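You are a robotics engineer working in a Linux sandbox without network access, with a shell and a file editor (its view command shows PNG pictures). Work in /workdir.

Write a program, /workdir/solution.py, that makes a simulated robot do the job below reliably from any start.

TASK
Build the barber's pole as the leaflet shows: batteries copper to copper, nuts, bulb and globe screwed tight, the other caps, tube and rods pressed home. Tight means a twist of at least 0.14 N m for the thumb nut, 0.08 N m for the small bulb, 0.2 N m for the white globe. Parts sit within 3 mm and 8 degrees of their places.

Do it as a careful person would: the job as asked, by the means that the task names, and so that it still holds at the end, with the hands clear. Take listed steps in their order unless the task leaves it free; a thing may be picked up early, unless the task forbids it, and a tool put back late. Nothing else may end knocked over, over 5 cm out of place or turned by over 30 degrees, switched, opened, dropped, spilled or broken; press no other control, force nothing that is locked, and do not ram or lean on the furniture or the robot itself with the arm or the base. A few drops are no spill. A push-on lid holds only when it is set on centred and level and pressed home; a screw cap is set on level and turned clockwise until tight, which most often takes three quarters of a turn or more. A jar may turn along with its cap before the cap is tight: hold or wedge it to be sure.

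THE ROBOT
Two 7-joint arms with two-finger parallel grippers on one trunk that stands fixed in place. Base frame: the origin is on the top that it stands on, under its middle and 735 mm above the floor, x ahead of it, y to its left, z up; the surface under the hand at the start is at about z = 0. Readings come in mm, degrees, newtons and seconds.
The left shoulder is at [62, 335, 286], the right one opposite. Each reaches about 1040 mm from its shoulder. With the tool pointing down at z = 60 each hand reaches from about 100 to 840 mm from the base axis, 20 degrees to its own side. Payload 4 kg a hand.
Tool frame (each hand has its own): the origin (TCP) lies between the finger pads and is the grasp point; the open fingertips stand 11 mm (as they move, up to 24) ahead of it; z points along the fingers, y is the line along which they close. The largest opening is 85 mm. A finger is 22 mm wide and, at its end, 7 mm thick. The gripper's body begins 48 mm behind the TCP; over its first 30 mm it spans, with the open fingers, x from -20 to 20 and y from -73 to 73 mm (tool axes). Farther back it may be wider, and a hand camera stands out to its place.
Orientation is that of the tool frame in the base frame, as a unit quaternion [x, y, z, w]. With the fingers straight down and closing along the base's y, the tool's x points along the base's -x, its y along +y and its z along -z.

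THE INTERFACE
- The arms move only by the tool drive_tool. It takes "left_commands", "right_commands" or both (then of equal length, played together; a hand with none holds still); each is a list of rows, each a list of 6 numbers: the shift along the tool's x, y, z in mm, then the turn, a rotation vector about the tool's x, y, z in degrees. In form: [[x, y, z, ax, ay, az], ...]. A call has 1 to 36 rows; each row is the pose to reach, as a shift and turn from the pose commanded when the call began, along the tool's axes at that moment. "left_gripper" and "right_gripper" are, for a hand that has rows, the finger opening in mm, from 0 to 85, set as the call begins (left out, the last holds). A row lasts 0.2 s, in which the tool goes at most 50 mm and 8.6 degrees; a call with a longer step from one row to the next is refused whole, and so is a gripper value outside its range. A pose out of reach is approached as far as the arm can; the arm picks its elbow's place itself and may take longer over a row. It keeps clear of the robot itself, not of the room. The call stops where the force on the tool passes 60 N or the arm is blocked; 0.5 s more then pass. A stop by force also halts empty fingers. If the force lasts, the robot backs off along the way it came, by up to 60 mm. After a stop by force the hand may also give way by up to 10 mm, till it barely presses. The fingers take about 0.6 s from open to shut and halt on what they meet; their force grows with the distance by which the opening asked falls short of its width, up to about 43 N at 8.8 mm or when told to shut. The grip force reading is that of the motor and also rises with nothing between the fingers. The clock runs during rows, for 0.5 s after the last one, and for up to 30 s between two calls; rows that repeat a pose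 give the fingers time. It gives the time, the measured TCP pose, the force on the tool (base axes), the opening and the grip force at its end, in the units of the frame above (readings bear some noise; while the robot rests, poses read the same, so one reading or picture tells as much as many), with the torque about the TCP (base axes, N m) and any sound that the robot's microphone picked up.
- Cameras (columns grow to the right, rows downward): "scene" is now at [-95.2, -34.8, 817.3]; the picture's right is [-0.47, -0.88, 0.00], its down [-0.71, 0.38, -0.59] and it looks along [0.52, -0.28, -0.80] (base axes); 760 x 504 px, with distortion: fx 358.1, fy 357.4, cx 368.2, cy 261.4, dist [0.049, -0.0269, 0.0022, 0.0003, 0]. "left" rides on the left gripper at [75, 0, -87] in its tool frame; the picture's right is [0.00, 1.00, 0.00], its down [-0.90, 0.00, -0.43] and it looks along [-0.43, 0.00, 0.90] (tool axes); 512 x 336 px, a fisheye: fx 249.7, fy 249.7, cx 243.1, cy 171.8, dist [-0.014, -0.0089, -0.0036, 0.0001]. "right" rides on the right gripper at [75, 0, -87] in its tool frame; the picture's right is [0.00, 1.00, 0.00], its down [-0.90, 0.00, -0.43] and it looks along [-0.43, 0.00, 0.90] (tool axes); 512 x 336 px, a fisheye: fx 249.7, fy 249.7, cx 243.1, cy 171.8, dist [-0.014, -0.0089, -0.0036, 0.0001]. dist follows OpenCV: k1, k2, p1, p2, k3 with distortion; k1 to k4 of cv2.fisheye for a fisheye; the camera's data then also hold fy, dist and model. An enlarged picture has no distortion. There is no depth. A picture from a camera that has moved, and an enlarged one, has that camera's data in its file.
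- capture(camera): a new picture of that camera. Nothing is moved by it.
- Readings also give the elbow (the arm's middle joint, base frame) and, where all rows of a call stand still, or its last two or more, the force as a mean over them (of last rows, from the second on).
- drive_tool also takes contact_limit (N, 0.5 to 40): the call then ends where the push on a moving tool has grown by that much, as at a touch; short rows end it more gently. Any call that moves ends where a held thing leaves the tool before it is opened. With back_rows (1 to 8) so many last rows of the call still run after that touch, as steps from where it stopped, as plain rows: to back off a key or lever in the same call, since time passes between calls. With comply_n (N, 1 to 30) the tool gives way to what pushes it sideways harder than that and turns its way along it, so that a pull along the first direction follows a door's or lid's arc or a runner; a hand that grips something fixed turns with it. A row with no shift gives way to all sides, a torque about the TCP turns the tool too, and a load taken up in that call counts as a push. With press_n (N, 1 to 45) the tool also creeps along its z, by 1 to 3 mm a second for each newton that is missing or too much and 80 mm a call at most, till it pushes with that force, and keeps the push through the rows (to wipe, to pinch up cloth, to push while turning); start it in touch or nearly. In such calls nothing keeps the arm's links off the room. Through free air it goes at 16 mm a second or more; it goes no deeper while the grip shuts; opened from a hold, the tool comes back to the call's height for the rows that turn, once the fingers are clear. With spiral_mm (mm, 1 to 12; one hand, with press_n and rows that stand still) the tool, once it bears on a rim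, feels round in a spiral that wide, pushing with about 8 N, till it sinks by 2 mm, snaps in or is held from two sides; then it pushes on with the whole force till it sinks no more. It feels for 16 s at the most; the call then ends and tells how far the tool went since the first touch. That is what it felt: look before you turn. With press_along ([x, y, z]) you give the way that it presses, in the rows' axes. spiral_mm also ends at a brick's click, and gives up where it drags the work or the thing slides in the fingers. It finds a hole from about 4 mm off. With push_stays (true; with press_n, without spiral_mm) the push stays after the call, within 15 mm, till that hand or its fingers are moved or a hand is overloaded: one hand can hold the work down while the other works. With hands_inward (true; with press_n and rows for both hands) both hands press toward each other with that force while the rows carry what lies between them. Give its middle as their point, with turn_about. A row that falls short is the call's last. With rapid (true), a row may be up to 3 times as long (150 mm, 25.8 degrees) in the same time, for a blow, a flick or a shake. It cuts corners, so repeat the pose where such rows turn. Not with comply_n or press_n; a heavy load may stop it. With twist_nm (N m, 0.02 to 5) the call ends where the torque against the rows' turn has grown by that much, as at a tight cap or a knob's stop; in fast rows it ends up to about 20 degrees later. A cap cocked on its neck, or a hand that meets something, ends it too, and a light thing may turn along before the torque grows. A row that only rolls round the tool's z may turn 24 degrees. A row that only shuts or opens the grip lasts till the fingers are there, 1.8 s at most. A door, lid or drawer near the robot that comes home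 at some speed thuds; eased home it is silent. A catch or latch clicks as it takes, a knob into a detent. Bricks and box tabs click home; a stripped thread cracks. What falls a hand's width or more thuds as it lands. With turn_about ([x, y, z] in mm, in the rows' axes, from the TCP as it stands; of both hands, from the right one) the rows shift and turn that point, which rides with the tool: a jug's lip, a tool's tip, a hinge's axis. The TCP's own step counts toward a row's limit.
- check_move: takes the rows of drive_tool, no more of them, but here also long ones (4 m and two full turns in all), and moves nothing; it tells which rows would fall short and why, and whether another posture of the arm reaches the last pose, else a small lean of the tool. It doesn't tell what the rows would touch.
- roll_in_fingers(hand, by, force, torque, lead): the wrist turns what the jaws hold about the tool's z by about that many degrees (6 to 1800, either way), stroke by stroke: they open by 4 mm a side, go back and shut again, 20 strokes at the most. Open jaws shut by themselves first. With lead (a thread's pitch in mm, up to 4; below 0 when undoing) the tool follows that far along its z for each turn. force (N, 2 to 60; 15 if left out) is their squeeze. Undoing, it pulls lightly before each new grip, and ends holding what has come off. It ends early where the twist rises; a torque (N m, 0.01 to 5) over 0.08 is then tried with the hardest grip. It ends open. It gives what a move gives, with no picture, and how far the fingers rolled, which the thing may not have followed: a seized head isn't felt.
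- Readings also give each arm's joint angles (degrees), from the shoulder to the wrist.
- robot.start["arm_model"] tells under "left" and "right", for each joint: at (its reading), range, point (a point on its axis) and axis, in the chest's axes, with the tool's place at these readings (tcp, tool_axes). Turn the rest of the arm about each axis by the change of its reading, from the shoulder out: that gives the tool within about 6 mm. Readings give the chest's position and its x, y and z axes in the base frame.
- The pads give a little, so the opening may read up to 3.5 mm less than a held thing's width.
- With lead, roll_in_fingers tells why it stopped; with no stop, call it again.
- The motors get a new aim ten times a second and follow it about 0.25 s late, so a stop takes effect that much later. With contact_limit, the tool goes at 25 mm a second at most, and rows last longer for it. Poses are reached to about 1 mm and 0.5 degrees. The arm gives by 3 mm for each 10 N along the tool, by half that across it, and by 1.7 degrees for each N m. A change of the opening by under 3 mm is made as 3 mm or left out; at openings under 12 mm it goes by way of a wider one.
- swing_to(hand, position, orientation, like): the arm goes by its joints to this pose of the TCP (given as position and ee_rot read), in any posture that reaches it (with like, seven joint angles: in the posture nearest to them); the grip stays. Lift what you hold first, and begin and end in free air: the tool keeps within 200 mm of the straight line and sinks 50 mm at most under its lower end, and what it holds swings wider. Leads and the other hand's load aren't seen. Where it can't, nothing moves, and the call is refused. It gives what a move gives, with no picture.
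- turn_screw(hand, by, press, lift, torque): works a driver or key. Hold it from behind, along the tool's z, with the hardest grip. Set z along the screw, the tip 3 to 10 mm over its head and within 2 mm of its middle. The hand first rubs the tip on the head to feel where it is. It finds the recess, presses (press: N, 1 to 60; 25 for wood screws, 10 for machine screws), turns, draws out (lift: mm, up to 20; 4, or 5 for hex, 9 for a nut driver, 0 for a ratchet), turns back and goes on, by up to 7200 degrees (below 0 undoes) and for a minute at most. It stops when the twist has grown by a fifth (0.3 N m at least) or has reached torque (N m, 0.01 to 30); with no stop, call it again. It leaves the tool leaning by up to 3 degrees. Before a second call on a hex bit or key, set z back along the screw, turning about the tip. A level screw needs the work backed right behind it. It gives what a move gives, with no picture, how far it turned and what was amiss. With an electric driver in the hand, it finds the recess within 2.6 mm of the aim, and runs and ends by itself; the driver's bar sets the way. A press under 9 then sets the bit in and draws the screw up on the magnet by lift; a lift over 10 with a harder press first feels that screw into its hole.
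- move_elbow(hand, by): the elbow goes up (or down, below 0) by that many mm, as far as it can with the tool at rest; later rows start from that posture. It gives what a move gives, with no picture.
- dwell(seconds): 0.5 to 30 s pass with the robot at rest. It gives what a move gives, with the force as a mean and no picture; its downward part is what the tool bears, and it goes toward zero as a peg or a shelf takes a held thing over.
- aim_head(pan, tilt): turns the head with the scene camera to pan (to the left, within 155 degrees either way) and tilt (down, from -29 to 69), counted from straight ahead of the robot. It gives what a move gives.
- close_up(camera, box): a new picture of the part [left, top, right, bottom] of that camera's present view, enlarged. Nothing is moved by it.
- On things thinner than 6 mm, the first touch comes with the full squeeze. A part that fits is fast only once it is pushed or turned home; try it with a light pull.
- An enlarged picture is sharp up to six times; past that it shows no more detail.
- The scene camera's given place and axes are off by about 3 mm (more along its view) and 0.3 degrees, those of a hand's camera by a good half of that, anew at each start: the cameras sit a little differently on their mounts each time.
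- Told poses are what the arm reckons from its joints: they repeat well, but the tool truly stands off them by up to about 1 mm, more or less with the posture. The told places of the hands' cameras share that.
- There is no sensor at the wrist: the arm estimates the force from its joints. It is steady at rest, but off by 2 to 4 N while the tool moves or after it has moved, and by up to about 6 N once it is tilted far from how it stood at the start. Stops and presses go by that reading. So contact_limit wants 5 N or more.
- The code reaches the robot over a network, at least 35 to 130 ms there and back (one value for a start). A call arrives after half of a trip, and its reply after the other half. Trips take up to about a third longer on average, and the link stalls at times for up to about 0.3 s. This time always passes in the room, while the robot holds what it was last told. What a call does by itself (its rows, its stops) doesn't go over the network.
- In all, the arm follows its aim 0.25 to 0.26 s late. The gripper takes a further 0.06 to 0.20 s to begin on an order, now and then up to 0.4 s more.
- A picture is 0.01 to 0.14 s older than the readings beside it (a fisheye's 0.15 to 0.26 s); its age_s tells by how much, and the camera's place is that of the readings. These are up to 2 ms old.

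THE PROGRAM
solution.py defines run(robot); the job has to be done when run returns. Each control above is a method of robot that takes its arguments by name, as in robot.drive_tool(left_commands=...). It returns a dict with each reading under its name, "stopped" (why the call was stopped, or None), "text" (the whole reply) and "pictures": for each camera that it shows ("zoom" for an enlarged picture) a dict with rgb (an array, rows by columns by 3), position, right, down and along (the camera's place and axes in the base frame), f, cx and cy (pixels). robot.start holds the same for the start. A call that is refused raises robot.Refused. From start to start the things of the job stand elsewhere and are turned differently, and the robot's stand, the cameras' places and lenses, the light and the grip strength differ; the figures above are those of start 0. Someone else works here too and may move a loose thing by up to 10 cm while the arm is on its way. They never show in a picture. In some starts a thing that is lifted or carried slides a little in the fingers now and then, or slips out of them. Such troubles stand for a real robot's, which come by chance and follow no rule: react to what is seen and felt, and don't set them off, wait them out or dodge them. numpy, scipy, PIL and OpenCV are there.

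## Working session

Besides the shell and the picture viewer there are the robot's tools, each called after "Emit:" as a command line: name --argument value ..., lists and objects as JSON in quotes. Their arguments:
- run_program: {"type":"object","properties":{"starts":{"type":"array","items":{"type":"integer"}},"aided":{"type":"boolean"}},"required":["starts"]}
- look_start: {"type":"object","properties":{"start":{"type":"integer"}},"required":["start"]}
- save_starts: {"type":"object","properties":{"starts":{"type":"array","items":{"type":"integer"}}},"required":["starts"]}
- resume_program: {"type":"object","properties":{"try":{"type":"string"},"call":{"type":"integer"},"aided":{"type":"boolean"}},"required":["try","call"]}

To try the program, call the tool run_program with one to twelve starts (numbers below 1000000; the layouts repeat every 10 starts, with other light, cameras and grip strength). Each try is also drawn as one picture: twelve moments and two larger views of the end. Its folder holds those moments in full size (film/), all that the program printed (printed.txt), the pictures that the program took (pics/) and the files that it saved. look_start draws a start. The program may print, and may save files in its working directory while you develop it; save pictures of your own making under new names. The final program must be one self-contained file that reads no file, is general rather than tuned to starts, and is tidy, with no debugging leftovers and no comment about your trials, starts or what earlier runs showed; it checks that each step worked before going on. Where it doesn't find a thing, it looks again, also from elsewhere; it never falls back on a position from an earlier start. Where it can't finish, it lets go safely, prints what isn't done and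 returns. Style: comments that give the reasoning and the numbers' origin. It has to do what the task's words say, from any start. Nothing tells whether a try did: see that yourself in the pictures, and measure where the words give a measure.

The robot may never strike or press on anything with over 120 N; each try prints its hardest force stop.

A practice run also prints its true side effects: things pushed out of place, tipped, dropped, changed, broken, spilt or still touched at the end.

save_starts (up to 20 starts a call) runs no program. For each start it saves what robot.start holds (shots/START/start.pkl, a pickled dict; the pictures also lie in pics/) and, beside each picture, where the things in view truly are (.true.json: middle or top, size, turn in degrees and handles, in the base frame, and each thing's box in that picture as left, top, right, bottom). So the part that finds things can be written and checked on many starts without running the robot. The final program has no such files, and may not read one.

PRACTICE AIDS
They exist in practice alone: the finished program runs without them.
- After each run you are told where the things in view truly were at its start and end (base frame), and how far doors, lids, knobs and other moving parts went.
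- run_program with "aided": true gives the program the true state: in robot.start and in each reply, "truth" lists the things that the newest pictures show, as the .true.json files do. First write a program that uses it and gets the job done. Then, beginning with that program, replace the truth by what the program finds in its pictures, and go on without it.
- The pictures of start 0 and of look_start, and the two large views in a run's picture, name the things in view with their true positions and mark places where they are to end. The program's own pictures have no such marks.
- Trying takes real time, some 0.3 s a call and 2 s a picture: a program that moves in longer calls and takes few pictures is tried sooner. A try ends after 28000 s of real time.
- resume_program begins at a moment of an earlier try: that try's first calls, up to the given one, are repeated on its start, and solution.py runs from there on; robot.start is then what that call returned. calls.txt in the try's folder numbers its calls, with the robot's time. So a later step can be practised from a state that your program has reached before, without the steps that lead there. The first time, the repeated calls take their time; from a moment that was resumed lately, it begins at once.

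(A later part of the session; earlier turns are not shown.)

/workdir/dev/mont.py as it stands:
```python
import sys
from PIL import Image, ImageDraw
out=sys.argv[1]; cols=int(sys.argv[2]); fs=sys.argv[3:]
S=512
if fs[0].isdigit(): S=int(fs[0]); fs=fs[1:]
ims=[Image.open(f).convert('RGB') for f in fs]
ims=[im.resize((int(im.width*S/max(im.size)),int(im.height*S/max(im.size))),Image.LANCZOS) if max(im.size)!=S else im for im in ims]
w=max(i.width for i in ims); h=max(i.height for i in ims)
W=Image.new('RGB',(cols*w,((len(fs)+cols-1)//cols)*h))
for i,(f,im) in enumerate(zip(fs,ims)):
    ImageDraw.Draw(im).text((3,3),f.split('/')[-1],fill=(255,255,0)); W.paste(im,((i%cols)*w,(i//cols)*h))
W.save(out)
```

Emit:
run_program --starts '[10,20,30]' --aided true

```text
start 10: the program ran to its end; ended at 608 s after 324 calls; force stops 0; side effects: pole rod1 on the floor; picture: runs/024_start10/film.png
truly, at the start (base frame, mm): iron pole foot middle [446.0, -245.0, 30.0], turned 137.0 degrees; gear motor middle [654.0, -217.0, 24.0], turned 118.0 degrees; round battery middle [654.0, -576.0, 19.0], turned 149.0 degrees; round battery middle [681.0, -531.0, 19.0], turned 149.0 degrees; red pole cover middle [573.0, -418.0, 23.0], turned 144.0 degrees; striped drum middle [285.0, -300.0, 70.0], turned 158.0 degrees; open sign middle [224.0, 88.0, 25.0], turned 123.0 degrees; thumb nut middle [642.0, -294.0, 7.0], turned 116.0 degrees; thumb nut middle [694.0, -329.0, 7.0], turned 99.0 degrees; ribbed switch cap middle [288.0, 153.0, 8.0], turned 136.0 degrees; drive disc middle [753.0, -405.0, 15.0], turned 135.0 degrees; clear tube middle [218.0, -218.0, 80.0], turned 130.0 degrees; guard rod middle [196.0, -62.0, 92.0], turned 116.0 degrees;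 guard rod middle [178.0, -26.0, 92.0], turned 116.0 degrees; guard rod middle [161.0, 10.0, 92.0], turned 116.0 degrees; guard rod middle [144.0, 46.0, 92.0], turned 116.0 degrees
truly, at the end (base frame, mm): iron pole foot middle [445.0, -245.0, 30.0], turned 137.0 degrees; gear motor middle [445.0, -245.0, 36.0], turned 137.0 degrees; round battery middle [474.0, -215.0, 25.0], turned -43.0 degrees; round battery middle [417.0, -275.0, 25.0], turned 137.0 degrees; red pole cover middle [445.0, -246.0, 37.0], turned 137.0 degrees; striped drum middle [445.0, -246.0, 125.0], turned 158.0 degrees; open sign middle [224.0, 88.0, 25.0], turned 123.0 degrees; thumb nut middle [492.0, -289.0, 53.0], turned 95.0 degrees; thumb nut middle [398.0, -201.0, 53.0], turned 89.0 degrees; ribbed switch cap middle [401.0, -292.0, 54.0], turned 74.0 degrees; drive disc middle [445.0, -245.0, 66.0], turned 151.0 degrees; clear tube middle [445.0, -246.0, 126.0], turned 106.0 degrees; guard rod middle [399.0, -247.0, 132.0], turned 142.0 degrees; guard rod middle [101.0, -245.0, -730.0], turned 74.0 degrees; guard rod middle [161.0, 10.0, 92.0], turned 116.0 degrees; guard rod middle [144.0, 46.0, 92.0], turned 116.0 degrees
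lost the guard rod
trouble the guard rod is not where it was

start 20: the program ran to its end; ended at 538 s after 277 calls; force stops 0; side effects: none; picture: runs/024_start20/film.png
truly, at the start (base frame, mm): iron pole foot middle [446.0, -245.0, 30.0], turned 137.0 degrees; gear motor middle [654.0, -218.0, 24.0], turned 118.0 degrees; round battery middle [654.0, -576.0, 19.0], turned 149.0 degrees; round battery middle [680.0, -531.0, 19.0], turned 149.0 degrees; red pole cover middle [573.0, -418.0, 23.0], turned 144.0 degrees; striped drum middle [285.0, -300.0, 70.0], turned 158.0 degrees; open sign middle [224.0, 87.0, 25.0], turned 123.0 degrees; thumb nut middle [642.0, -294.0, 7.0], turned 116.0 degrees; thumb nut middle [694.0, -329.0, 7.0], turned 99.0 degrees; ribbed switch cap middle [288.0, 153.0, 8.0], turned 136.0 degrees; drive disc middle [753.0, -406.0, 15.0], turned 135.0 degrees; clear tube middle [218.0, -218.0, 80.0], turned 130.0 degrees; guard rod middle [196.0, -62.0, 92.0], turned 116.0 degrees; guard rod middle [178.0, -26.0, 92.0], turned 116.0 degrees; guard rod middle [161.0, 10.0, 92.0], turned 116.0 degrees; guard rod middle [144.0, 46.0, 92.0], turned 116.0 degrees
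truly, at the end (base frame, mm): iron pole foot middle [444.0, -245.0, 30.0], turned 137.0 degrees; round battery middle [472.0, -214.0, 25.0], turned -43.0 degrees; round battery middle [416.0, -275.0, 25.0], turned 137.0 degrees; red pole cover middle [445.0, -246.0, 37.0], turned 138.0 degrees; striped drum middle [444.0, -245.0, 125.0], turned 166.0 degrees; open sign middle [224.0, 87.0, 25.0], turned 123.0 degrees; thumb nut middle [492.0, -289.0, 56.0], turned -132.0 degrees; thumb nut middle [397.0, -202.0, 54.0], turned 139.0 degrees; ribbed switch cap middle [402.0, -294.0, 54.0], turned 83.0 degrees; clear tube middle [445.0, -246.0, 126.0], turned 111.0 degrees; guard rod middle [399.0, -249.0, 132.0], turned 45.0 degrees; guard rod middle [365.0, -204.0, 55.0], turned 79.0 degrees; guard rod middle [161.0, 10.0, 92.0], turned 116.0 degrees; guard rod middle [144.0, 46.0, 92.0], turned 116.0 degrees; blue crown middle [388.0, -67.0, 16.0], turned 138.0 degrees; lamp holder middle [537.0, -95.0, 16.0], turned 115.0 degrees
lost the guard rod
trouble the guard rod is not where it was

start 30: the program ran to its end; ended at 99 s after 63 calls; force stops 0; side effects: none; picture: runs/024_start30/film.png
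truly, at the start (base frame, mm): iron pole foot middle [446.0, -245.0, 30.0], turned 137.0 degrees; gear motor middle [654.0, -218.0, 24.0], turned 118.0 degrees; round battery middle [654.0, -576.0, 19.0], turned 149.0 degrees; round battery middle [680.0, -531.0, 19.0], turned 149.0 degrees; red pole cover middle [573.0, -418.0, 23.0], turned 144.0 degrees; striped drum middle [285.0, -300.0, 70.0], turned 158.0 degrees; open sign middle [224.0, 87.0, 25.0], turned 123.0 degrees; thumb nut middle [642.0, -294.0, 7.0], turned 116.0 degrees; thumb nut middle [694.0, -329.0, 7.0], turned 99.0 degrees; ribbed switch cap middle [288.0, 153.0, 8.0], turned 136.0 degrees; drive disc middle [753.0, -406.0, 15.0], turned 135.0 degrees; clear tube middle [218.0, -218.0, 80.0], turned 130.0 degrees; guard rod middle [196.0, -62.0, 92.0], turned 116.0 degrees; guard rod middle [178.0, -26.0, 92.0], turned 116.0 degrees; guard rod middle [161.0, 10.0, 92.0], turned 116.0 degrees; guard rod middle [144.0, 46.0, 92.0], turned 116.0 degrees
truly, at the end (base frame, mm): iron pole foot middle [446.0, -245.0, 30.0], turned 137.0 degrees; gear motor middle [653.0, -218.0, 24.0], turned 118.0 degrees; round battery middle [474.0, -215.0, 25.0], turned -43.0 degrees; round battery middle [417.0, -275.0, 25.0], turned 137.0 degrees; red pole cover middle [519.0, -422.0, 23.0], turned 145.0 degrees; striped drum middle [285.0, -300.0, 70.0], turned 158.0 degrees; open sign middle [224.0, 87.0, 25.0], turned 123.0 degrees; thumb nut middle [642.0, -294.0, 7.0], turned 116.0 degrees; thumb nut middle [694.0, -329.0, 7.0], turned 99.0 degrees; ribbed switch cap middle [288.0, 153.0, 8.0], turned 136.0 degrees; drive disc middle [753.0, -406.0, 15.0], turned 135.0 degrees; clear tube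 middle [218.0, -218.0, 80.0], turned 130.0 degrees; guard rod middle [196.0, -62.0, 92.0], turned 116.0 degrees; guard rod middle [178.0, -26.0, 92.0], turned 116.0 degrees; guard rod middle [161.0, 10.0, 92.0], turned 116.0 degrees; guard rod middle [144.0, 46.0, 92.0], turned 116.0 degrees
lost the motor
trouble the motor is not where it was
```

```bash
cd /workdir; cut -c1-150 runs/024_start10/log.txt; echo; tail -n 8 runs/024_start30/log.txt | cut -c1-150
```

```text
mount [0.96 1.29 0.47] [-0.04  0.08  0.07] [ 445.   -245.52] 136.57
== 0 the battery #12 t24
 sight 0.68 [ 0.2 -0.3] -0.1
 locate [(0.5, [654.4, -576.8], 149.3), (0.1, [667.9, -584.9], -30.7)]
 in hand 0.63 [0.8 0.1] 0.79 [-1.1  0.8  1.3] 0.3 w 25.5 lean 0 roll 1
 in hand 0.52 [-0.3 -1.9] 0.84 [-2.8 -0.5  0.9] 0.3 w 25.5 lean 0 roll 131
  touch #27 [ 0.2 -0.5 19.8] F1 T(476 -217 z29 y-44 t4) 
  spiral #28 [-0.8  2.1  1.7] F2 T(475 -214 z11 y-44 t4) went: [-1.2, 2.5, -17.8] | stopped in row 3 : it sank and bears again, or is held from two 
 inspect 0.81 [-0.6 -0.6 -0.9] T(474 -215 z11 y-44 t7)
== 1 the battery #31 t56
 sight 0.77 [0.2 0.2] 0.1
 locate [(0.51, [680.6, -531.9], 149.2), (0.1, [694.3, -540.1], -30.7)]
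 in hand 0.70 [0.9 0.3] 0.82 [-0.9  0.9  1.3] 0.1 w 25.5 lean 0 roll -3
 in hand 0.78 [0.6 0.7] 0.83 [-0.5  0.6  1.3] 0.2 w 25.5 lean 0 roll -43
  touch #45 [0.5 0.3 0.1] F2 T(417 -275 z10 y137 t8) 
 inspect 0.83 [ 0.3  0.3 -1.4] T(417 -275 z9 y137 t11)
== 2 the motor #48 t83
 sight 0.75 [-0.3 -0.1] -0.0
 locate [(0.79, [653.8, -218.5], 118.3), (0.15, [659.8, -229.8], 118.5)]
 in hand 0.69 [0.8 0.3] 0.77 [-1.5  0.8  1.8] 0.7 w 32.5 lean 0 roll 27
 in hand 0.65 [ 0.7 -0.7] 0.76 [-1.5  0.8  1. ] 0.5 w 32.5 lean 0 roll 44
  touch #61 [ 0.6 -0.3  7.3] F0 T(446 -246 z19 y137 t0) 
  spiral #62 [-0.7  0.9  0.2] F1 T(445 -245 z12 y137 t0) went: [-1.1, 0.8, -6.7] | stopped in row 3 : it sank and bears again, or is held from two 
 inspect 0.71 [-0.2  0.2  0.9] T(445 -245 z12 y137 t0)
== 3 the red cover #65 t109
 sight 0.77 [-0.2  0.2] 0.1
 locate [(0.67, [573.4, -418.2], 144.0)]
 in hand 0.67 [0.4 0.7] 0.71 [0.3 0.4 0.5] -0.2 w 52.1 lean 0 roll -17
 in hand 0.70 [0.5 0.3] 0.70 [0.  0.5 0.2] -0.1 w 52.1 lean 0 roll -46
  touch #78 [ 0.5 -0.2  0.4] F-2 T(445 -245 z13 y137 t0) 
 inspect 0.67 [ 0.1  0.1 -1.5] T(446 -245 z14 y137 t0)
== 4 the thumb nut #81 t134
 sight 0.72 [0.2 0.3] 0.1
 locate [(0.5, [641.6, -294.6], 0.0)]
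 in hand 0.66 [0.6 0.8] 0.77 [-0.7  0.6  1.4] 3.2 w 21.3 lean 0 roll -44
 in hand 0.60 [ 0.2 -0.1] 0.73 [-1.7  0.2  2. ] 2.5 w 21.3 lean 0 roll -40
  touch #94 [0.7 0.  6. ] F1 T(492 -289 z52 y116 t0) 
  turn Mz 0.05 #99 [-0.3  0.7 -0.5] F-0 T(492 -289 z51 y-124 t0) 
  turn Mz 0.03 #104 [-0.3  1.4 -1.6] F1 T(492 -289 z51 y-11 t0) 
  turn Mz 0.04 #109 [-0.2  1.1 -1.6] F-1 T(492 -289 z50 y110 t0) 
  turn Mz -0.18 #114 [-0.6  0.5 -3.3] F-0 T(492 -289 z49 y-130 t0) 
  turn Mz 0.02 #119 [-0.   1.3 -3.5] F-0 T(492 -289 z49 y-11 t0) 
  turn Mz -0.05 #124 [ 0.2  1.6 -4. ] F0 T(492 -289 z48 y112 t0) 
  turn Mz 0.07 #129 [-0.1  1.1 -5.1] F-0 T(492 -289 z47 y-129 t0) 
  turn Mz -0.15 #134 [-0.5  0.6 -5.2] F-0 T(492 -289 z47 y-11 t0) 
  turn Mz 0.02 #139 [-0.3  0.6 -5.5] F-0 T(492 -289 z46 y122 t0) 
  turn Mz -0.37 #144 [-0.9  0.5 -7.4] F-1 T(492 -289 z46 y99 t0) stopped in row 3 : the torque grew by the amount asked; the comm
  roll #147 [ 0.2  1.  -7.1] F0 T(492 -289 z46 y95 t0) fingers rolled: 22.0 | strokes: 2 | stopped: the twist at the wrist rose to the torque asked fo
 inspect 0.53 [ 0.6 -1.1 -1. ] T(492 -289 z46 y95 t0)
== 5 the thumb nut #149 t272
 sight 0.65 [-0.2 -0.1] -0.6
 locate [(0.36, [693.2, -330.0], 0.0)]
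 in hand 0.62 [0.8 0.9] 0.72 [-1.3  0.8  2.4] 2.6 w 20.4 lean 0 roll 40
 in hand 0.59 [1.2 0.3] 0.74 [-1.7  1.2  2.6] 2.2 w 20.4 lean 0 roll 34
  touch #162 [-0.1 -0.4 12.2] F-1 T(400 -201 z58 y114 t0) 
  spiral #163 [-0.3 -0.   5.9] F-0 T(399 -201 z52 y114 t0) went: [0.0, -0.2, -0.2] | stopped in row 3 : it sank and bears again, or is held from two 
  turn Mz 0.09 #168 [-0.  -0.1 -0.9] F-0 T(399 -201 z51 y-130 t0) 
  turn Mz 0.03 #173 [-0.2  0.1 -1.8] F-1 T(399 -201 z51 y-8 t0) 
  turn Mz 0.06 #178 [-0.   0.1 -1.2] F2 T(399 -201 z50 y112 t0) 
  turn Mz 0.07 #183 [-0.2 -0.1 -2.9] F0 T(399 -201 z49 y-130 t0) 
  turn Mz 0.19 #188 [ 0.   0.4 -3.1] F0 T(399 -201 z49 y-8 t0) 
  turn Mz 0.20 #193 [-0.4 -0.7 -4.3] F-1 T(399 -201 z48 y111 t0) 
  turn Mz 0.04 #198 [-0.1  0.9 -4.8] F-1 T(398 -201 z47 y-131 t0) 
  turn Mz -0.06 #203 [-0.7 -0.9 -5.2] F1 T(398 -201 z47 y-9 t0) 
  turn Mz 0.07 #208 [-0.3 -0.  -5.7] F-0 T(398 -201 z46 y110 t0) 
  turn Mz 0.05 #213 [-0.5 -0.4 -7.2] F-2 T(398 -201 z46 y85 t0) stopped in row 3 : the torque grew by the amount asked; the comm
  roll #216 [-0.4  0.2 -7.5] F-1 T(398 -201 z46 y89 t0) fingers rolled: 2.0 | strokes: 2 | stopped: the twist at the wrist rose to the torque asked fo
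 inspect 0.55 [-0.2  0.1  1.5] T(398 -201 z46 y89 t0)
== 6 the switch cap #218 t413
 sight 0.49 [-0.1 -0.9] 0.7
 locate [(0.57, [287.7, 151.9], 0.0), (0.24, [285.6, 148.6], 0.0)]
 in hand 0.58 [-0.9 -0.5] 0.68 [-3.1 -0.4  3.3] 3.1 w 19.3 lean 0 roll 65
 in hand 0.49 [ 0.  -0.3] 0.63 [-4.3  0.6  5.3] 1.7 w 19.3 lean 0 roll 59
  touch #231 [-0.5 -0.   1.1] F1 T(401 -293 z47 y74 t1) 
  press16 #232 [-0.4  0.2  0.1] F16 T(401 -292 z46 y74 t1) heard: snap
 inspect 0.61 [ 0.2 -0.2  0.1] T(401 -292 z46 y74 t0)
== 7 the drive disc #235 t438
 sight 0.98 [-0.7  0.5] 0.0
 locate [(0.81, [753.0, -406.1], 0.0), (0.14, [754.3, -416.4], 0.0)]
 in hand 0.59 [ 0.9 -0.5] 0.66 [-0.4  1.4  0.1] -0.2 w 16.0 lean 0 roll 56
 in hand 0.61 [ 0.3 -1.1] 0.62 [-1.3  0.8  0.8] 0.9 w 16.0 lean 0 roll 54
  touch #248 [0.8 0.2 8.7] F1 T(445 -245 z59 y152 t1) 
  spiral #249 [-1.1 -1.7  0.9] F7 T(443 -247 z52 y152 t3) went: [-2.2, -2.2, 0.4]
  press16 #250 [ 0.  -0.4 -0.7] F16 T(445 -246 z50 y152 t3) heard: snap
 inspect 0.67 [ 0.5 -0.3 -0.9] T(445 -245 z51 y152 t0)
== 8 the striped drum #253 t478
 sight 0.76 [ 0.5 -0. ] 0.0
 locate [(0.9, [284.1, -301.2], 0.0)]
 in hand 0.51 [0.5 0.8] 0.54 [0.2 0.7 0.4] -0.8 w 42.0 lean 0 roll -28
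 in hand 0.47 [0.9 1.5] 0.54 [1.2 1.  0.3] -1.0 w 41.2 lean 0 roll -26
  touch #267 [-0.5 -0.5  4.2] F0 T(446 -246 z59 y161 t1) 
  spiral #268 [ 1.3  0.7 -2.9] F6 T(446 -246 z55 y158 t1) went: [0.5, -0.3, -2.6]
 inspect 0.77 [-0.3 -0.8 -1.2] T(445 -246 z55 y158 t0)
== 9 the clear tube #271 t518
 sight 0.23 [-0.  -0.6] -0.9
 locate [(0.68, [217.0, -218.8], 0.0)]
 in hand 0.50 [0.8 1. ] 0.56 [0.5 1.  0.7] -0.4 w 58.0 lean 0 roll -38
 in hand 0.48 [0.7 1.3] 0.52 [0.6 1.  1. ] -0.1 w 58.0 lean 0 roll -37
  touch #284 [0.2 0.3 0.9] F4 T(445 -246 z47 y106 t0) 
  press16 #285 [ 1.1 -0.2  0.8] F15 T(446 -246 z47 y106 t0) 
  press24 #286 [ 1.   0.3 -0.2] F22 T(445 -246 z46 y106 t0) heard: snap
 inspect 0.69 [ 0.1  0.1 -1.2] T(445 -246 z46 y106 t0)
== 10 the guard rod #289 t551
 sight 0.64 [-0.1 -0.1] 0.9
 locate [(0.78, [195.4, -63.1], 0.0), (0.06, [186.2, -43.1], 0.0)]
 in hand 0.67 [-0.6  0. ] 0.68 [-0.7 -0.6  0.6] -0.5 w 10.1 lean 0 roll 65
 in hand 0.66 [-0.9  0.5] 0.67 [ 0.  -0.9  0.4] -0.1 w 10.1 lean 0 roll 141
 steer 0.81 0.86 [-0.2 -0.6] [ 0.3 -0.8]
  touch #303 [0.3 0.3 1.2] F6 T(399 -247 z47 y142 t0) 
  press16 #304 [1.2 0.3 0.2] F15 T(399 -247 z46 y142 t0) heard: snap
 inspect 0.75 [-0.  -0.   1.4] T(399 -247 z46 y142 t0)
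== 11 the guard rod #307 t578
 sight 0.57 [-0.6 -0.3] 0.0
 locate [(0.8, [178.5, -27.4], 0.0)]
 in hand 0.64 [0.  0.4] 0.64 [-0.5  0.   0.8] -0.3 w 10.1 lean 0 roll 50
LOST the guard rod slipped out of the fingers [ 356. -208.  229.] T(362 -233 z-1 y6 t31)
== 11 the guard rod #320 t602
 sight 0.63 [1.1 0.4] -0.2
 locate []
TROUBLE the guard rod is not where it was

 sight 0.68 [-1.5  0.5] 0.1
 locate [(0.73, [654.4, -216.4], 118.2), (0.17, [659.8, -226.5], 118.5)]
 in hand 0.66 [-1.5  0.4] 0.74 [-1.4 -1.5  1.8] 0.8 w 32.5 lean 0 roll 27
LOST the motor slipped out of the fingers [ 613. -223.   52.] T(653 -218 z0 y118 t0)
== 2 the motor #59 t95
 sight 0.68 [ 0.7 -0.2] -0.1
 locate []
TROUBLE the motor is not where it was
```

```bash
cd /workdir && sed -n '/== 4/,/== 6/p' runs/024_start20/log.txt | cut -c1-170; sed -n '/== 10/,$p' runs/024_start20/log.txt | cut -c1-150
```

```text
== 4 the thumb nut #80 t138
 sight 0.64 [ 0.2 -0.8] -0.1
 locate [(0.54, [642.1, -291.4], 0.0)]
 in hand 0.68 [-0.3  0.8] 0.77 [-0.5 -0.2  1.2] 3.3 w 21.3 lean 0 roll -44
 in hand 0.67 [-0.3  1.3] 0.71 [-0.3 -0.3  1.5] 2.7 w 21.3 lean 0 roll -39
  touch #93 [-0.2 -0.5  6.1] F-1 T(492 -289 z52 y116 t0) 
  turn Mz 0.08 #98 [ 0.2 -1.3 -2.4] F0 T(492 -289 z51 y-124 t0) 
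  turn Mz 0.08 #103 [-0.  -1.4 -2.1] F-0 T(492 -289 z51 y-10 t0) 
  turn Mz 0.08 #108 [ 0.5  0.5 -1.7] F1 T(492 -289 z50 y166 t0) stopped in row 10 : the torque grew by the amount asked; the com
  roll #111 [ 1.1 -3.6 -1.5] F-0 T(492 -289 z50 y18 t0) fingers rolled: 150.0 | strokes: 2
  roll #112 [ 0.5 -0.2 -2. ] F-1 T(492 -289 z49 y-132 t0) fingers rolled: 150.0 | strokes: 3
 inspect 0.59 [-1.2  0.8  2.5] T(492 -289 z49 y-132 t0)
== 5 the thumb nut #114 t218
 sight 0.66 [1.3 1.8] 1.7
 locate [(0.57, [693.1, -326.7], 0.0)]
 in hand 0.67 [0.2 1.2] 0.77 [0.2 0.3 0.7] 3.6 w 21.7 lean 0 roll -60
 in hand 0.64 [-0.7  2.1] 0.72 [ 0.7 -0.6  0.9] 3.7 w 21.7 lean 1 roll -53
  touch #127 [ 0.3 -0.1 12.7] F1 T(400 -201 z59 y127 t0) 
  spiral #128 [-1.9 -1.8  4.1] F12 T(397 -202 z52 y116 t0) went: [-1.9, -1.4, -1.5]
  turn Mz 0.10 #133 [ 0.1 -2.8 -1.8] F0 T(397 -202 z51 y-130 t0) 
  turn Mz 0.10 #138 [ 0.5 -1.  -2.1] F0 T(397 -202 z51 y3 t0) 
  turn Mz -0.15 #143 [ 0.5 -1.1 -2.8] F1 T(397 -202 z50 y125 t0) 
  turn Mz 0.31 #148 [ 0.1 -1.9 -3.1] F0 T(397 -202 z49 y-116 t0) 
  turn Mz 0.17 #153 [ 0.4 -2.  -4.1] F-1 T(397 -202 z49 y4 t0) 
  turn Mz 0.25 #158 [ 0.6 -1.2 -5. ] F1 T(397 -202 z48 y128 t0) 
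  turn Mz 0.03 #163 [ 0.6  0.1 -4.6] F-1 T(397 -202 z48 y79 t0) stopped in row 3 : the torque grew by the amount asked; the comm
  roll #166 [ 0.5 -1.3 -5.1] F0 T(397 -202 z47 y-71 t0) fingers rolled: 150.0 | strokes: 2
  roll #167 [ 0.4 -0.5 -5.9] F-2 T(397 -202 z47 y139 t0) fingers rolled: 150.0 | strokes: 3
 inspect 0.62 [-1.8  0.6 -2.7] T(397 -202 z47 y139 t0)
== 6 the switch cap #169 t356
== 10 the guard rod #239 t478
 sight 0.53 [-0.3 -0.7] -1.4
 locate [(0.84, [194.8, -61.1], 0.0)]
 in hand 0.52 [0.1 0.8] 0.49 [ 1.2  0.1 -0.3] 1.2 w 10.1 lean 8 roll -116
 in hand 0.31 [1.2 0.9] 0.46 [-0.2  1.8  0.5] -2.6 w 10.1 lean 8 roll -143
 steer 0.83 0.81 [-0.3  2. ] [-0.6 -0.3]
 steer 0.85 0.82 [ 0.1 -0.2] [-0.1  1.4]
  touch #255 [-0.1  0.4  0.4] F0 T(398 -248 z47 y44 t1) 
  press16 #256 [ 2.1  1.6 -0.9] F16 T(399 -248 z46 y45 t1) heard: snap
 inspect 0.79 [-0.5  1.1 -2. ] T(398 -248 z46 y45 t0)
== 11 the guard rod #259 t506
 sight 0.60 [0.  0.7] 0.2
 locate [(0.82, [177.3, -24.8], 0.0), (0.02, [188.0, -46.3], 0.0)]
 in hand 0.72 [-0.4  1.3] 0.72 [-0.2 -0.4  1.4] -0.1 w 9.4 lean 0 roll -109
LOST the guard rod slipped out of the fingers [ 354. -201.  230.] T(365 -204 z-2 y79 t53)
== 11 the guard rod #273 t530
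 sight 0.61 [ 1.  -0.7] 0.0
 locate [(0.15, [362.5, -196.5], 0.0)]
TROUBLE the guard rod is not where it was
```

```bash
cd /workdir; sed -n '312,324p' runs/024_start10/calls.txt | tr '\n' ';'; echo; sed -n '264,277p' runs/024_start20/calls.txt | tr '\n' ';'; echo; sed -n '52,60p' runs/024_start30/calls.txt | tr '\n' ';'; echo; ls runs/024_start10/film runs/024_start20/film | tr '\n' ' '; python dev/mont.py pics/m.png 3 500 $(ls runs/024_start10/pics/*.png | tail -n 5 | head -n 3)  $(ls runs/024_start20/pics/*.png | tail -n 5 | head -n 3)
```

```text
312 587.9 s close_up;313 590.1 s drive_tool;314 593.0 s drive_tool;315 594.0 s drive_tool;316 594.1 s close_up;317 595.5 s drive_tool;318 600.9 s drive_tool;319 600.9 s capture;320 602.1 s drive_tool;321 605.0 s drive_tool;322 605.0 s close_up;323 608.3 s drive_tool;324 608.4 s close_up;
264 518.2 s drive_tool;265 518.3 s close_up;266 520.4 s drive_tool;267 523.4 s drive_tool;268 524.4 s drive_tool;269 524.5 s close_up;270 526.0 s drive_tool;271 529.1 s drive_tool;272 529.2 s capture;273 530.2 s drive_tool;274 534.5 s drive_tool;275 534.6 s close_up;276 537.9 s drive_tool;277 538.0 s close_up;
52 87.2 s drive_tool;53 89.9 s drive_tool;54 91.0 s drive_tool;55 91.1 s close_up;56 92.1 s drive_tool;57 93.5 s drive_tool;58 93.5 s capture;59 94.7 s drive_tool;60 97.0 s drive_tool;
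runs/024_start10/film: 00_0s.png 01_27s.png 02_62s.png 03_89s.png 04_113s.png 05_144s.png 06_192s.png 07_242s.png 08_305s.png 09_380s.png 10_516s.png 11_608s.png  runs/024_start20/film: 00_0s.png 01_26s.png 02_52s.png 03_80s.png 04_110s.png 05_140s.png 06_166s.png 07_217s.png 08_286s.png 09_356s.png 10_443s.png 11_538s.png 
```

View /workdir/pics/m.png

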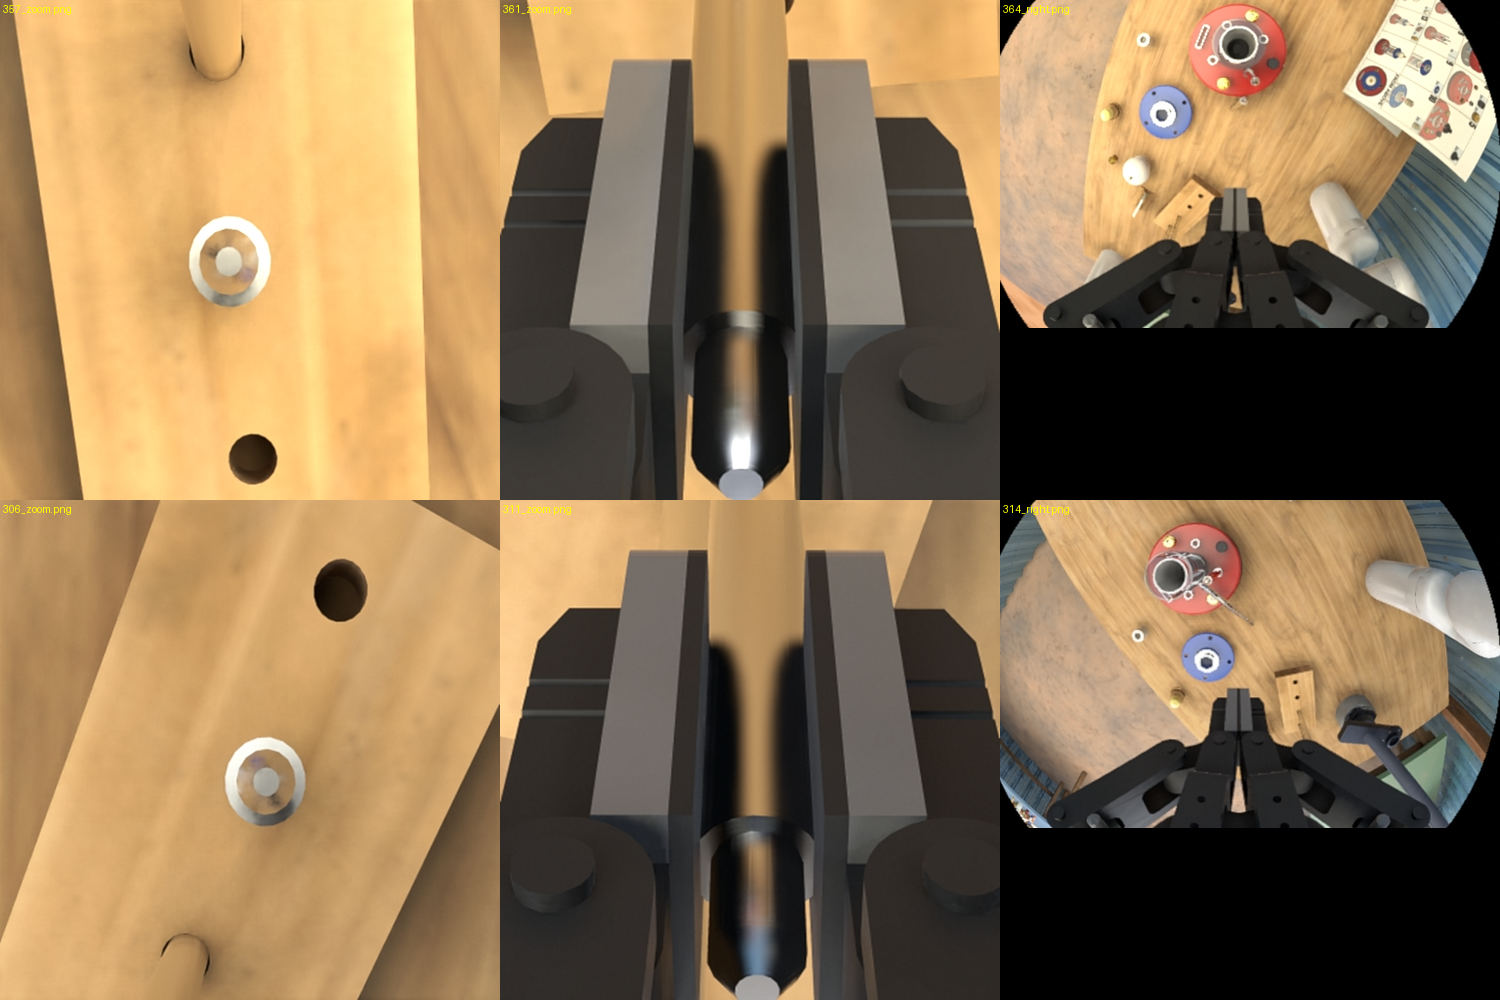

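```bash
cd /workdir && cat dev/t2.py dev/S.py; ls runs/007_start10; cat x/e1.py | head -40
```

```text
from S import *
ds=sys.argv[1:] or [f'007_start{s}' for s in (10,11,12,14,15,16,19)]
for d in ds:
    s=int(d.split('start')[1]); t=time.time()
    vs=[View(o['pictures']['zoom'],np.eye(4)) for o in pickle.load(open(f'/workdir/runs/{d}/survey.pkl','rb'))]
    tr=truth(s); line=[]
    for p,n in KIT.items():
        c=[]
        for v in vs: c+=search(v,p,v.eye[:2],0.6*(v.eye[2]-p.level)+10,n+2)
        c.sort(key=lambda e:-e[0]); keep=[]
        for sc,T in c:
            if all(apart(T,K)>max(p.radius,12) for _,K in keep): keep.append((sc,T))
        tt=[x for x in tr if x[0] is p]
        def tag(T):
            if not tt: return '(%d,%d)'%tuple(T[:2,3])
            e=min(np.linalg.norm(T[:2,3]-x[1][:2]) for x in tt)
            return '' if e<7 else 'X'
        line.append(p.name.split()[-1]+':'+','.join('%.2f%s'%(sc,tag(T) if tt or i==0 else '') for i,(sc,T) in enumerate(keep[:n+1])))
    print(d,'%.0fs'%(time.time()-t),' '.join(line),flush=True)
import glob,sys,pickle,json,time,os
sys.path.insert(0,'/workdir/dev')
for _f in sorted(glob.glob('/workdir/src/[a-y]_*.py')): exec(compile(open(_f).read(),_f,'exec'))
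from PIL import Image
from meas import tile
TN={'iron pole foot':FOOT,'gear motor':MOTOR,'round battery':BATTERY,'red pole cover':COVER,'striped drum':DRUM,'open sign':SIGN,'thumb nut':NUT,'ribbed switch cap':KNOB,'drive disc':DISC,'clear tube':TUBE,'guard rod':ROD}
def truth(s):
    return [(TN[t['name']],np.array(t['centre']),t['yaw']) for t in json.load(open(f'/workdir/shots/{s%10}/pics/000_scene.true.json'))['things']]
def zl(f,mount=np.eye(4)):
    return View(pickle.load(open(f,'rb'))['pictures']['zoom'],mount)
def draw(view,bodies,pose,im=None,S=1,screens=()):
    if im is None: im=cv2.resize(view.rgb,None,fx=S,fy=S,interpolation=cv2.INTER_CUBIC)
    P,D=seen_edges(bodies,carry(inv(pose),view.eye),max(3*view.pixel(pose[:3,3]),.8),list(screens)+view.fingers(pose))
    for u in view.project(carry(pose,P)): cv2.circle(im,(int(((u[0]+.5)*S-.5)*16),int(((u[1]+.5)*S-.5)*16)),10,(0,255,0),-1,cv2.LINE_AA,4)
    return im
calls.txt
film
film.png
pics
printed.txt
solution.py
survey.pkl
def run(robot):
    a = Arm(robot); e = Eyes(a)
    a.park_left()
    up(a,400)
    a.swing(camera_at(np.array([560,-335,500.]), 180, 20))
    views=[]
    for yaw,d in ((60,320),(150,200),(240,320),(330,200)):
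        a.go(camera_at(np.array([446,-245,25+d]), yaw) if d>300 else upright(446,-245,d,yaw)@DOWN); views.append(e.picture(np.array([446,-245,25.]),95))
    F=search(views[0],FOOT,(446,-245),20)[0][1]
    e.mount,F=fit_mount(views,FOOT.bodies,F)
    print('MOUNT',e.mount.round(6).tolist(),'F',F.round(6).tolist(), e.mount[:3,3],rotvec(e.mount))
    up(a,260)
    B,v=look(a,e,BATTERY,(681,-531),200,radius=15)
    yaw=yaw_of(B)
    # tilt from a side view
    a.go(upright(B[0,3],B[1,3],90,yaw+90)@DOWN); v2=e.picture(B[:3,3]+[0,0,13],40)
    T,s=fit(v2,BATTERY.bodies,B@shift(z=0),lambda x,y,z,p,w: shift(x,y,z+13)@turn(0,p,w)@shift(z=-13),2.5); print('side',s,carry(T,[0,0,13]),rotvec(inv(B)@T))
    G=B@shift(z=13+17)@DOWN
    a.go(shift(z=40)@G,grip=38); a.settle(shift(z=40)@G)
    a.go(G,step=10,contact_limit=8); a.settle(G); st(a,'at grasp')
    a.fingers(0); st(a,'shut'); txt(a)
    held=inv(a.pose)@B
    e.picture(carry(B,[0,0,13]),40)
    a.go(shift(z=90)@a.pose); st(a,'lifted')
    v=e.picture(carry(a.pose@held,[0,0,13]),40)
    T,s=fit(v,BATTERY.bodies,a.pose@held,lambda x,y,z,p,w: shift(x,y,z+13)@turn(0,p,w)@shift(z=-13),2.5); print('in hand',s,carry(inv(a.pose)@T,[0,0,13]),carry(held,[0,0,13]),rotvec(inv(a.pose@held)@T))
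    goal=F@shift(0,BAY_Y,12)
    if abs(wrap(yaw_of(goal)-yaw))>90: goal=F@turn(z=180)@shift(0,BAY_Y,12)
    G=goal@inv(held)
    a.go(shift(z=90)@G); a.go(shift(z=25)@G); a.settle(shift(z=25)@G); st(a,'hover'); print('goal',G[:3,3])
    e.picture(carry(goal,[0,0,20]),60)
    for k in range(3):
        a.go(shift(z=-2)@G,step=2,contact_limit=6); st(a,'down')
        if a.now['stopped']: break
    txt(a)
    e.picture(carry(goal,[0,0,20]),60)
    a.play([a.pose]*8,press_n=15); st(a,'press'); txt(a)
    a.play([a.pose]*8,press_n=26); st(a,'press'); txt(a)
    e.picture(carry(goal,[0,0,20]),60)
    a.fingers(36); st(a,'open')
```

```bash
cd /workdir; ls; wc -l src/*.py dev/*.py; cat src/a_base.py src/b_arm.py
```

```text
__pycache__
dev
pics
runs
shots
solution.py
src
start0
x
   62 src/a_base.py
  160 src/b_arm.py
  124 src/c_shapes.py
  137 src/d_parts.py
  266 src/e_vision.py
   22 src/f_eyes.py
   38 src/g_room.py
  331 src/h_build.py
   15 dev/S.py
   25 dev/circ.py
   28 dev/leaf.py
   82 dev/lib0.py
   42 dev/meas.py
   12 dev/mont.py
   25 dev/rz.py
    9 dev/t1.py
   18 dev/t10.py
    7 dev/t11.py
   13 dev/t12.py
   19 dev/t2.py
   25 dev/t3.py
   42 dev/t4.py
   10 dev/t5.py
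   13 dev/t6.py
   19 dev/t7.py
   14 dev/t8.py
    9 dev/t9.py
   47 dev/xlib.py
 1614 total
"""Builds the barber's pole from its kit with the right arm.

Lengths are mm, angles degrees, forces N.  A pose is a 4 x 4 matrix in the base frame.
Every part has its own frame: the origin under its middle, z up as it stands on the table.
"""
import copy
import itertools
import math

import cv2
import numpy as np
from scipy.optimize import least_squares
from scipy.spatial.transform import Rotation


class Trouble(Exception):
    """A step did not work out."""


# ----------------------------------------------------------------------------- poses

def shift(x=0.0, y=0.0, z=0.0):
    T = np.eye(4)
    T[:3, 3] = x, y, z
    return T


def turn(x=0.0, y=0.0, z=0.0):
    """A pose that only turns, by this rotation vector."""
    T = np.eye(4)
    T[:3, :3] = Rotation.from_rotvec([x, y, z], degrees=True).as_matrix()
    return T


def upright(x, y, z=0.0, yaw=0.0):
    return shift(x, y, z) @ turn(z=yaw)


def carry(T, points):
    return np.asarray(points, float) @ T[:3, :3].T + T[:3, 3]


def rotvec(T):
    return Rotation.from_matrix(T[:3, :3]).as_rotvec(degrees=True)


def yaw_of(T):
    return math.degrees(math.atan2(T[1, 0], T[0, 0]))


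def wrap(angle, period=360.0):
    return (angle + period / 2) % period - period / 2


def apart(A, B):
    """Distance between two poses, seen from above."""
    return float(np.linalg.norm(A[:2, 3] - B[:2, 3]))


inv = np.linalg.inv
DOWN = turn(y=180)      # fingers straight down, the hand camera looking along the base's x


# ----------------------------------------------------------------------------- the arm

SHOULDER = np.array([62.0, -335.0, 286.0])
WRIST_BACK = 310.0      # TCP to the wrist's bend, from arm_model
ARM_SPAN = 735.0        # upper arm and forearm, from arm_model
CAMERA_PITCH = 25.5     # the hand camera looks inward by asin(0.43)
CAMERA = shift(75, 0, -87) @ turn(y=-CAMERA_PITCH) @ turn(z=90)     # its axes: right, down, along


def bearing(T):
    """Direction from the shoulder to the wrist of a tool pose."""
    wrist = carry(T, [0, 0, -WRIST_BACK]) - SHOULDER
    return math.degrees(math.atan2(wrist[1], wrist[0]))


def tilt_and_yaw(T):
    """Splits a tool pose into a level rotation vector that leans it, and its yaw."""
    axis = np.cross([0, 0, -1.0], T[:3, 2])
    sine = np.linalg.norm(axis)
    tilt = axis / max(sine, 1e-9) * math.degrees(math.atan2(sine, -T[2, 2]))
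    return tilt, yaw_of(turn(*-tilt) @ T @ DOWN)


def wrist_roll(T):
    """About what the last joint reads at this pose: with the elbow up it is the yaw counted
    from the arm's bearing, less 170 degrees."""
    return wrap(tilt_and_yaw(T)[1] - bearing(T) - 170)


def reachable(T):
    """Whether the arm takes this pose with its elbow up and its joints off their ends."""
    to_wrist = carry(T, [0, 0, -WRIST_BACK]) - SHOULDER
    span = np.linalg.norm(to_wrist)
    if not 245 < span < ARM_SPAN - 14 or abs(wrist_roll(T)) > 145:
        return False
    # The forearm (314 mm) dips under the line to the wrist by the angle of the arm's triangle.
    dip = math.acos((span ** 2 + 314 ** 2 - 421 ** 2) / (2 * span * 314))
    slope = math.asin(to_wrist[2] / span) - dip
    out = to_wrist[:2] / np.linalg.norm(to_wrist[:2])
    forearm = np.r_[out * math.cos(slope), math.sin(slope)]
    return math.degrees(math.acos(forearm @ T[:3, 2])) < 110     # the wrist bends 117 at most


def tip_reach(opening):
    """How far the fingertips stand ahead of the TCP: they swing on links of 57 mm."""
    return math.sqrt(57.15 ** 2 - (opening / 2 - 4.9) ** 2) - 32.0


def line(start, goal, step):
    """Poses from start to goal, gentle at both ends.  The yaw goes the way round that the
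    last joint allows."""
    tilt0, yaw0 = tilt_and_yaw(start)
    tilt1, yaw1 = tilt_and_yaw(goal)
    about = wrist_roll(goal) - wrist_roll(start) + bearing(goal) - bearing(start)
    swing = about + wrap(yaw1 - yaw0 - about)
    way = goal[:3, 3] - start[:3, 3]
    rows = max(np.linalg.norm(way) / step, math.hypot(swing, np.linalg.norm(tilt1 - tilt0)) / 8)
    speeds = np.ones(1 if rows < 0.3 else math.ceil(rows + 1))
    speeds[[0, -1]] = 0.5
    return [shift(*(start[:3, 3] + s * way)) @ turn(*(tilt0 + s * (tilt1 - tilt0)))
            @ turn(z=yaw0 + s * swing) @ DOWN for s in np.cumsum(speeds) / speeds.sum()]


def rows_from(start, poses):
    return [np.r_[T[:3, 3], rotvec(T)].tolist() for T in inv(start) @ np.array(poses)]


def camera_at(point, yaw, lean=0.0):
    """The tool pose that puts the hand camera at this point."""
    tool = turn(z=yaw) @ DOWN @ turn(y=lean)
    return shift(*(point - (tool @ CAMERA)[:3, 3])) @ tool


class Arm:
    """The right arm, moved by poses in the base frame."""

    def __init__(self, robot):
        self.robot = robot
        self.now = robot.start
        self.aim = self.pose        # the pose last commanded, from which rows count
        self.heard = ""

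    def call(self, name, **arguments):
        self.now = getattr(self.robot, name)(**arguments)
        self.aim = self.pose
        self.heard += " " + str(self.now.get("heard", ""))
        return self.now["stopped"]

    def pose_of(self, hand):
        T = shift(*self.now[hand + "_position"])
        T[:3, :3] = Rotation.from_quat(self.now[hand + "_ee_rot"]).as_matrix()
        return T

    @property
    def pose(self):
        return self.pose_of("right")

    @property
    def opening(self):
        return self.now["right_grip_width"]

    @property
    def force(self):
        return np.array(self.now["right_contact_force"])

    def play(self, poses, grip=None, **options):
        """One call through these poses.  Returns why it was stopped, or None."""
        if grip is not None:
            options["right_gripper"] = float(np.clip(grip, 0, 85))
        stopped = self.call("drive_tool", right_commands=rows_from(self.aim, poses), **options)
        if not stopped and "press_n" not in options and "comply_n" not in options:
            # The arm ends 0.3 mm off its aim at random, and the aim that rows add up to drifts
            # as much: the middle of the two is the best guess.
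            off = inv(poses[-1]) @ self.pose
            if np.linalg.norm(off[:3, 3]) < 3:
                self.aim = poses[-1] @ shift(*off[:3, 3] / 2) @ turn(*rotvec(off) / 2)
        return stopped

    def go(self, *goals, step=45.0, grip=None, **options):
        """Straight lines through the goals.  Returns why it was stopped, or None."""
        poses, at = [], self.aim
        for goal in goals:
            poses += line(at, goal, step)
            at = goal
        while poses:
            back = inv(self.aim)
            count = len(list(itertools.takewhile(
                lambda T: np.linalg.norm(rotvec(back @ T)) < 165, poses[:36])))
            stopped = self.play(poses[:count], grip=grip, **options)
            if stopped:
                return stopped
            poses, grip = poses[count:], None
            if poses:       # the arm has stopped a little off the line: rejoin it
                poses = line(self.aim, poses[0], step) + poses[1:]
        return None

    def roll(self, angle, sink=0.0, **options):
        """Turns about the tool's axis, clockwise as seen from above, and sinks meanwhile."""
        shares = np.linspace(0, 1, math.ceil(abs(angle) / 23) + 1)[1:]
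        return self.call("drive_tool", right_commands=[[0, 0, s * sink, 0, 0, s * angle] for s in shares], **options)

    def swing(self, goal):
        """Goes by the joints to this pose, into the elbow-up posture that all planning assumes."""
        like = [bearing(goal), 15, 0, 72, 0, 70, wrist_roll(goal)]
        return self.call("swing_to", hand="right", position=goal[:3, 3].tolist(), like=like,
                         orientation=Rotation.from_matrix(goal[:3, :3]).as_quat().tolist())

    def park_left(self):
        """The left arm is not needed.  It goes out to its own side, straight across and with
        its last joint turned away from its end."""
        start = self.pose_of("left")
        way = np.array([330, 720, 380]) - start[:3, 3]
        steps = np.linspace(0, 1, 25)[1:]
        self.call("drive_tool", left_commands=rows_from(start, [shift(*(s * way)) @ start @ turn(z=-70 * s) for s in steps]))

    def fingers(self, opening):
        self.play([self.aim], grip=opening)
        return self.opening
```

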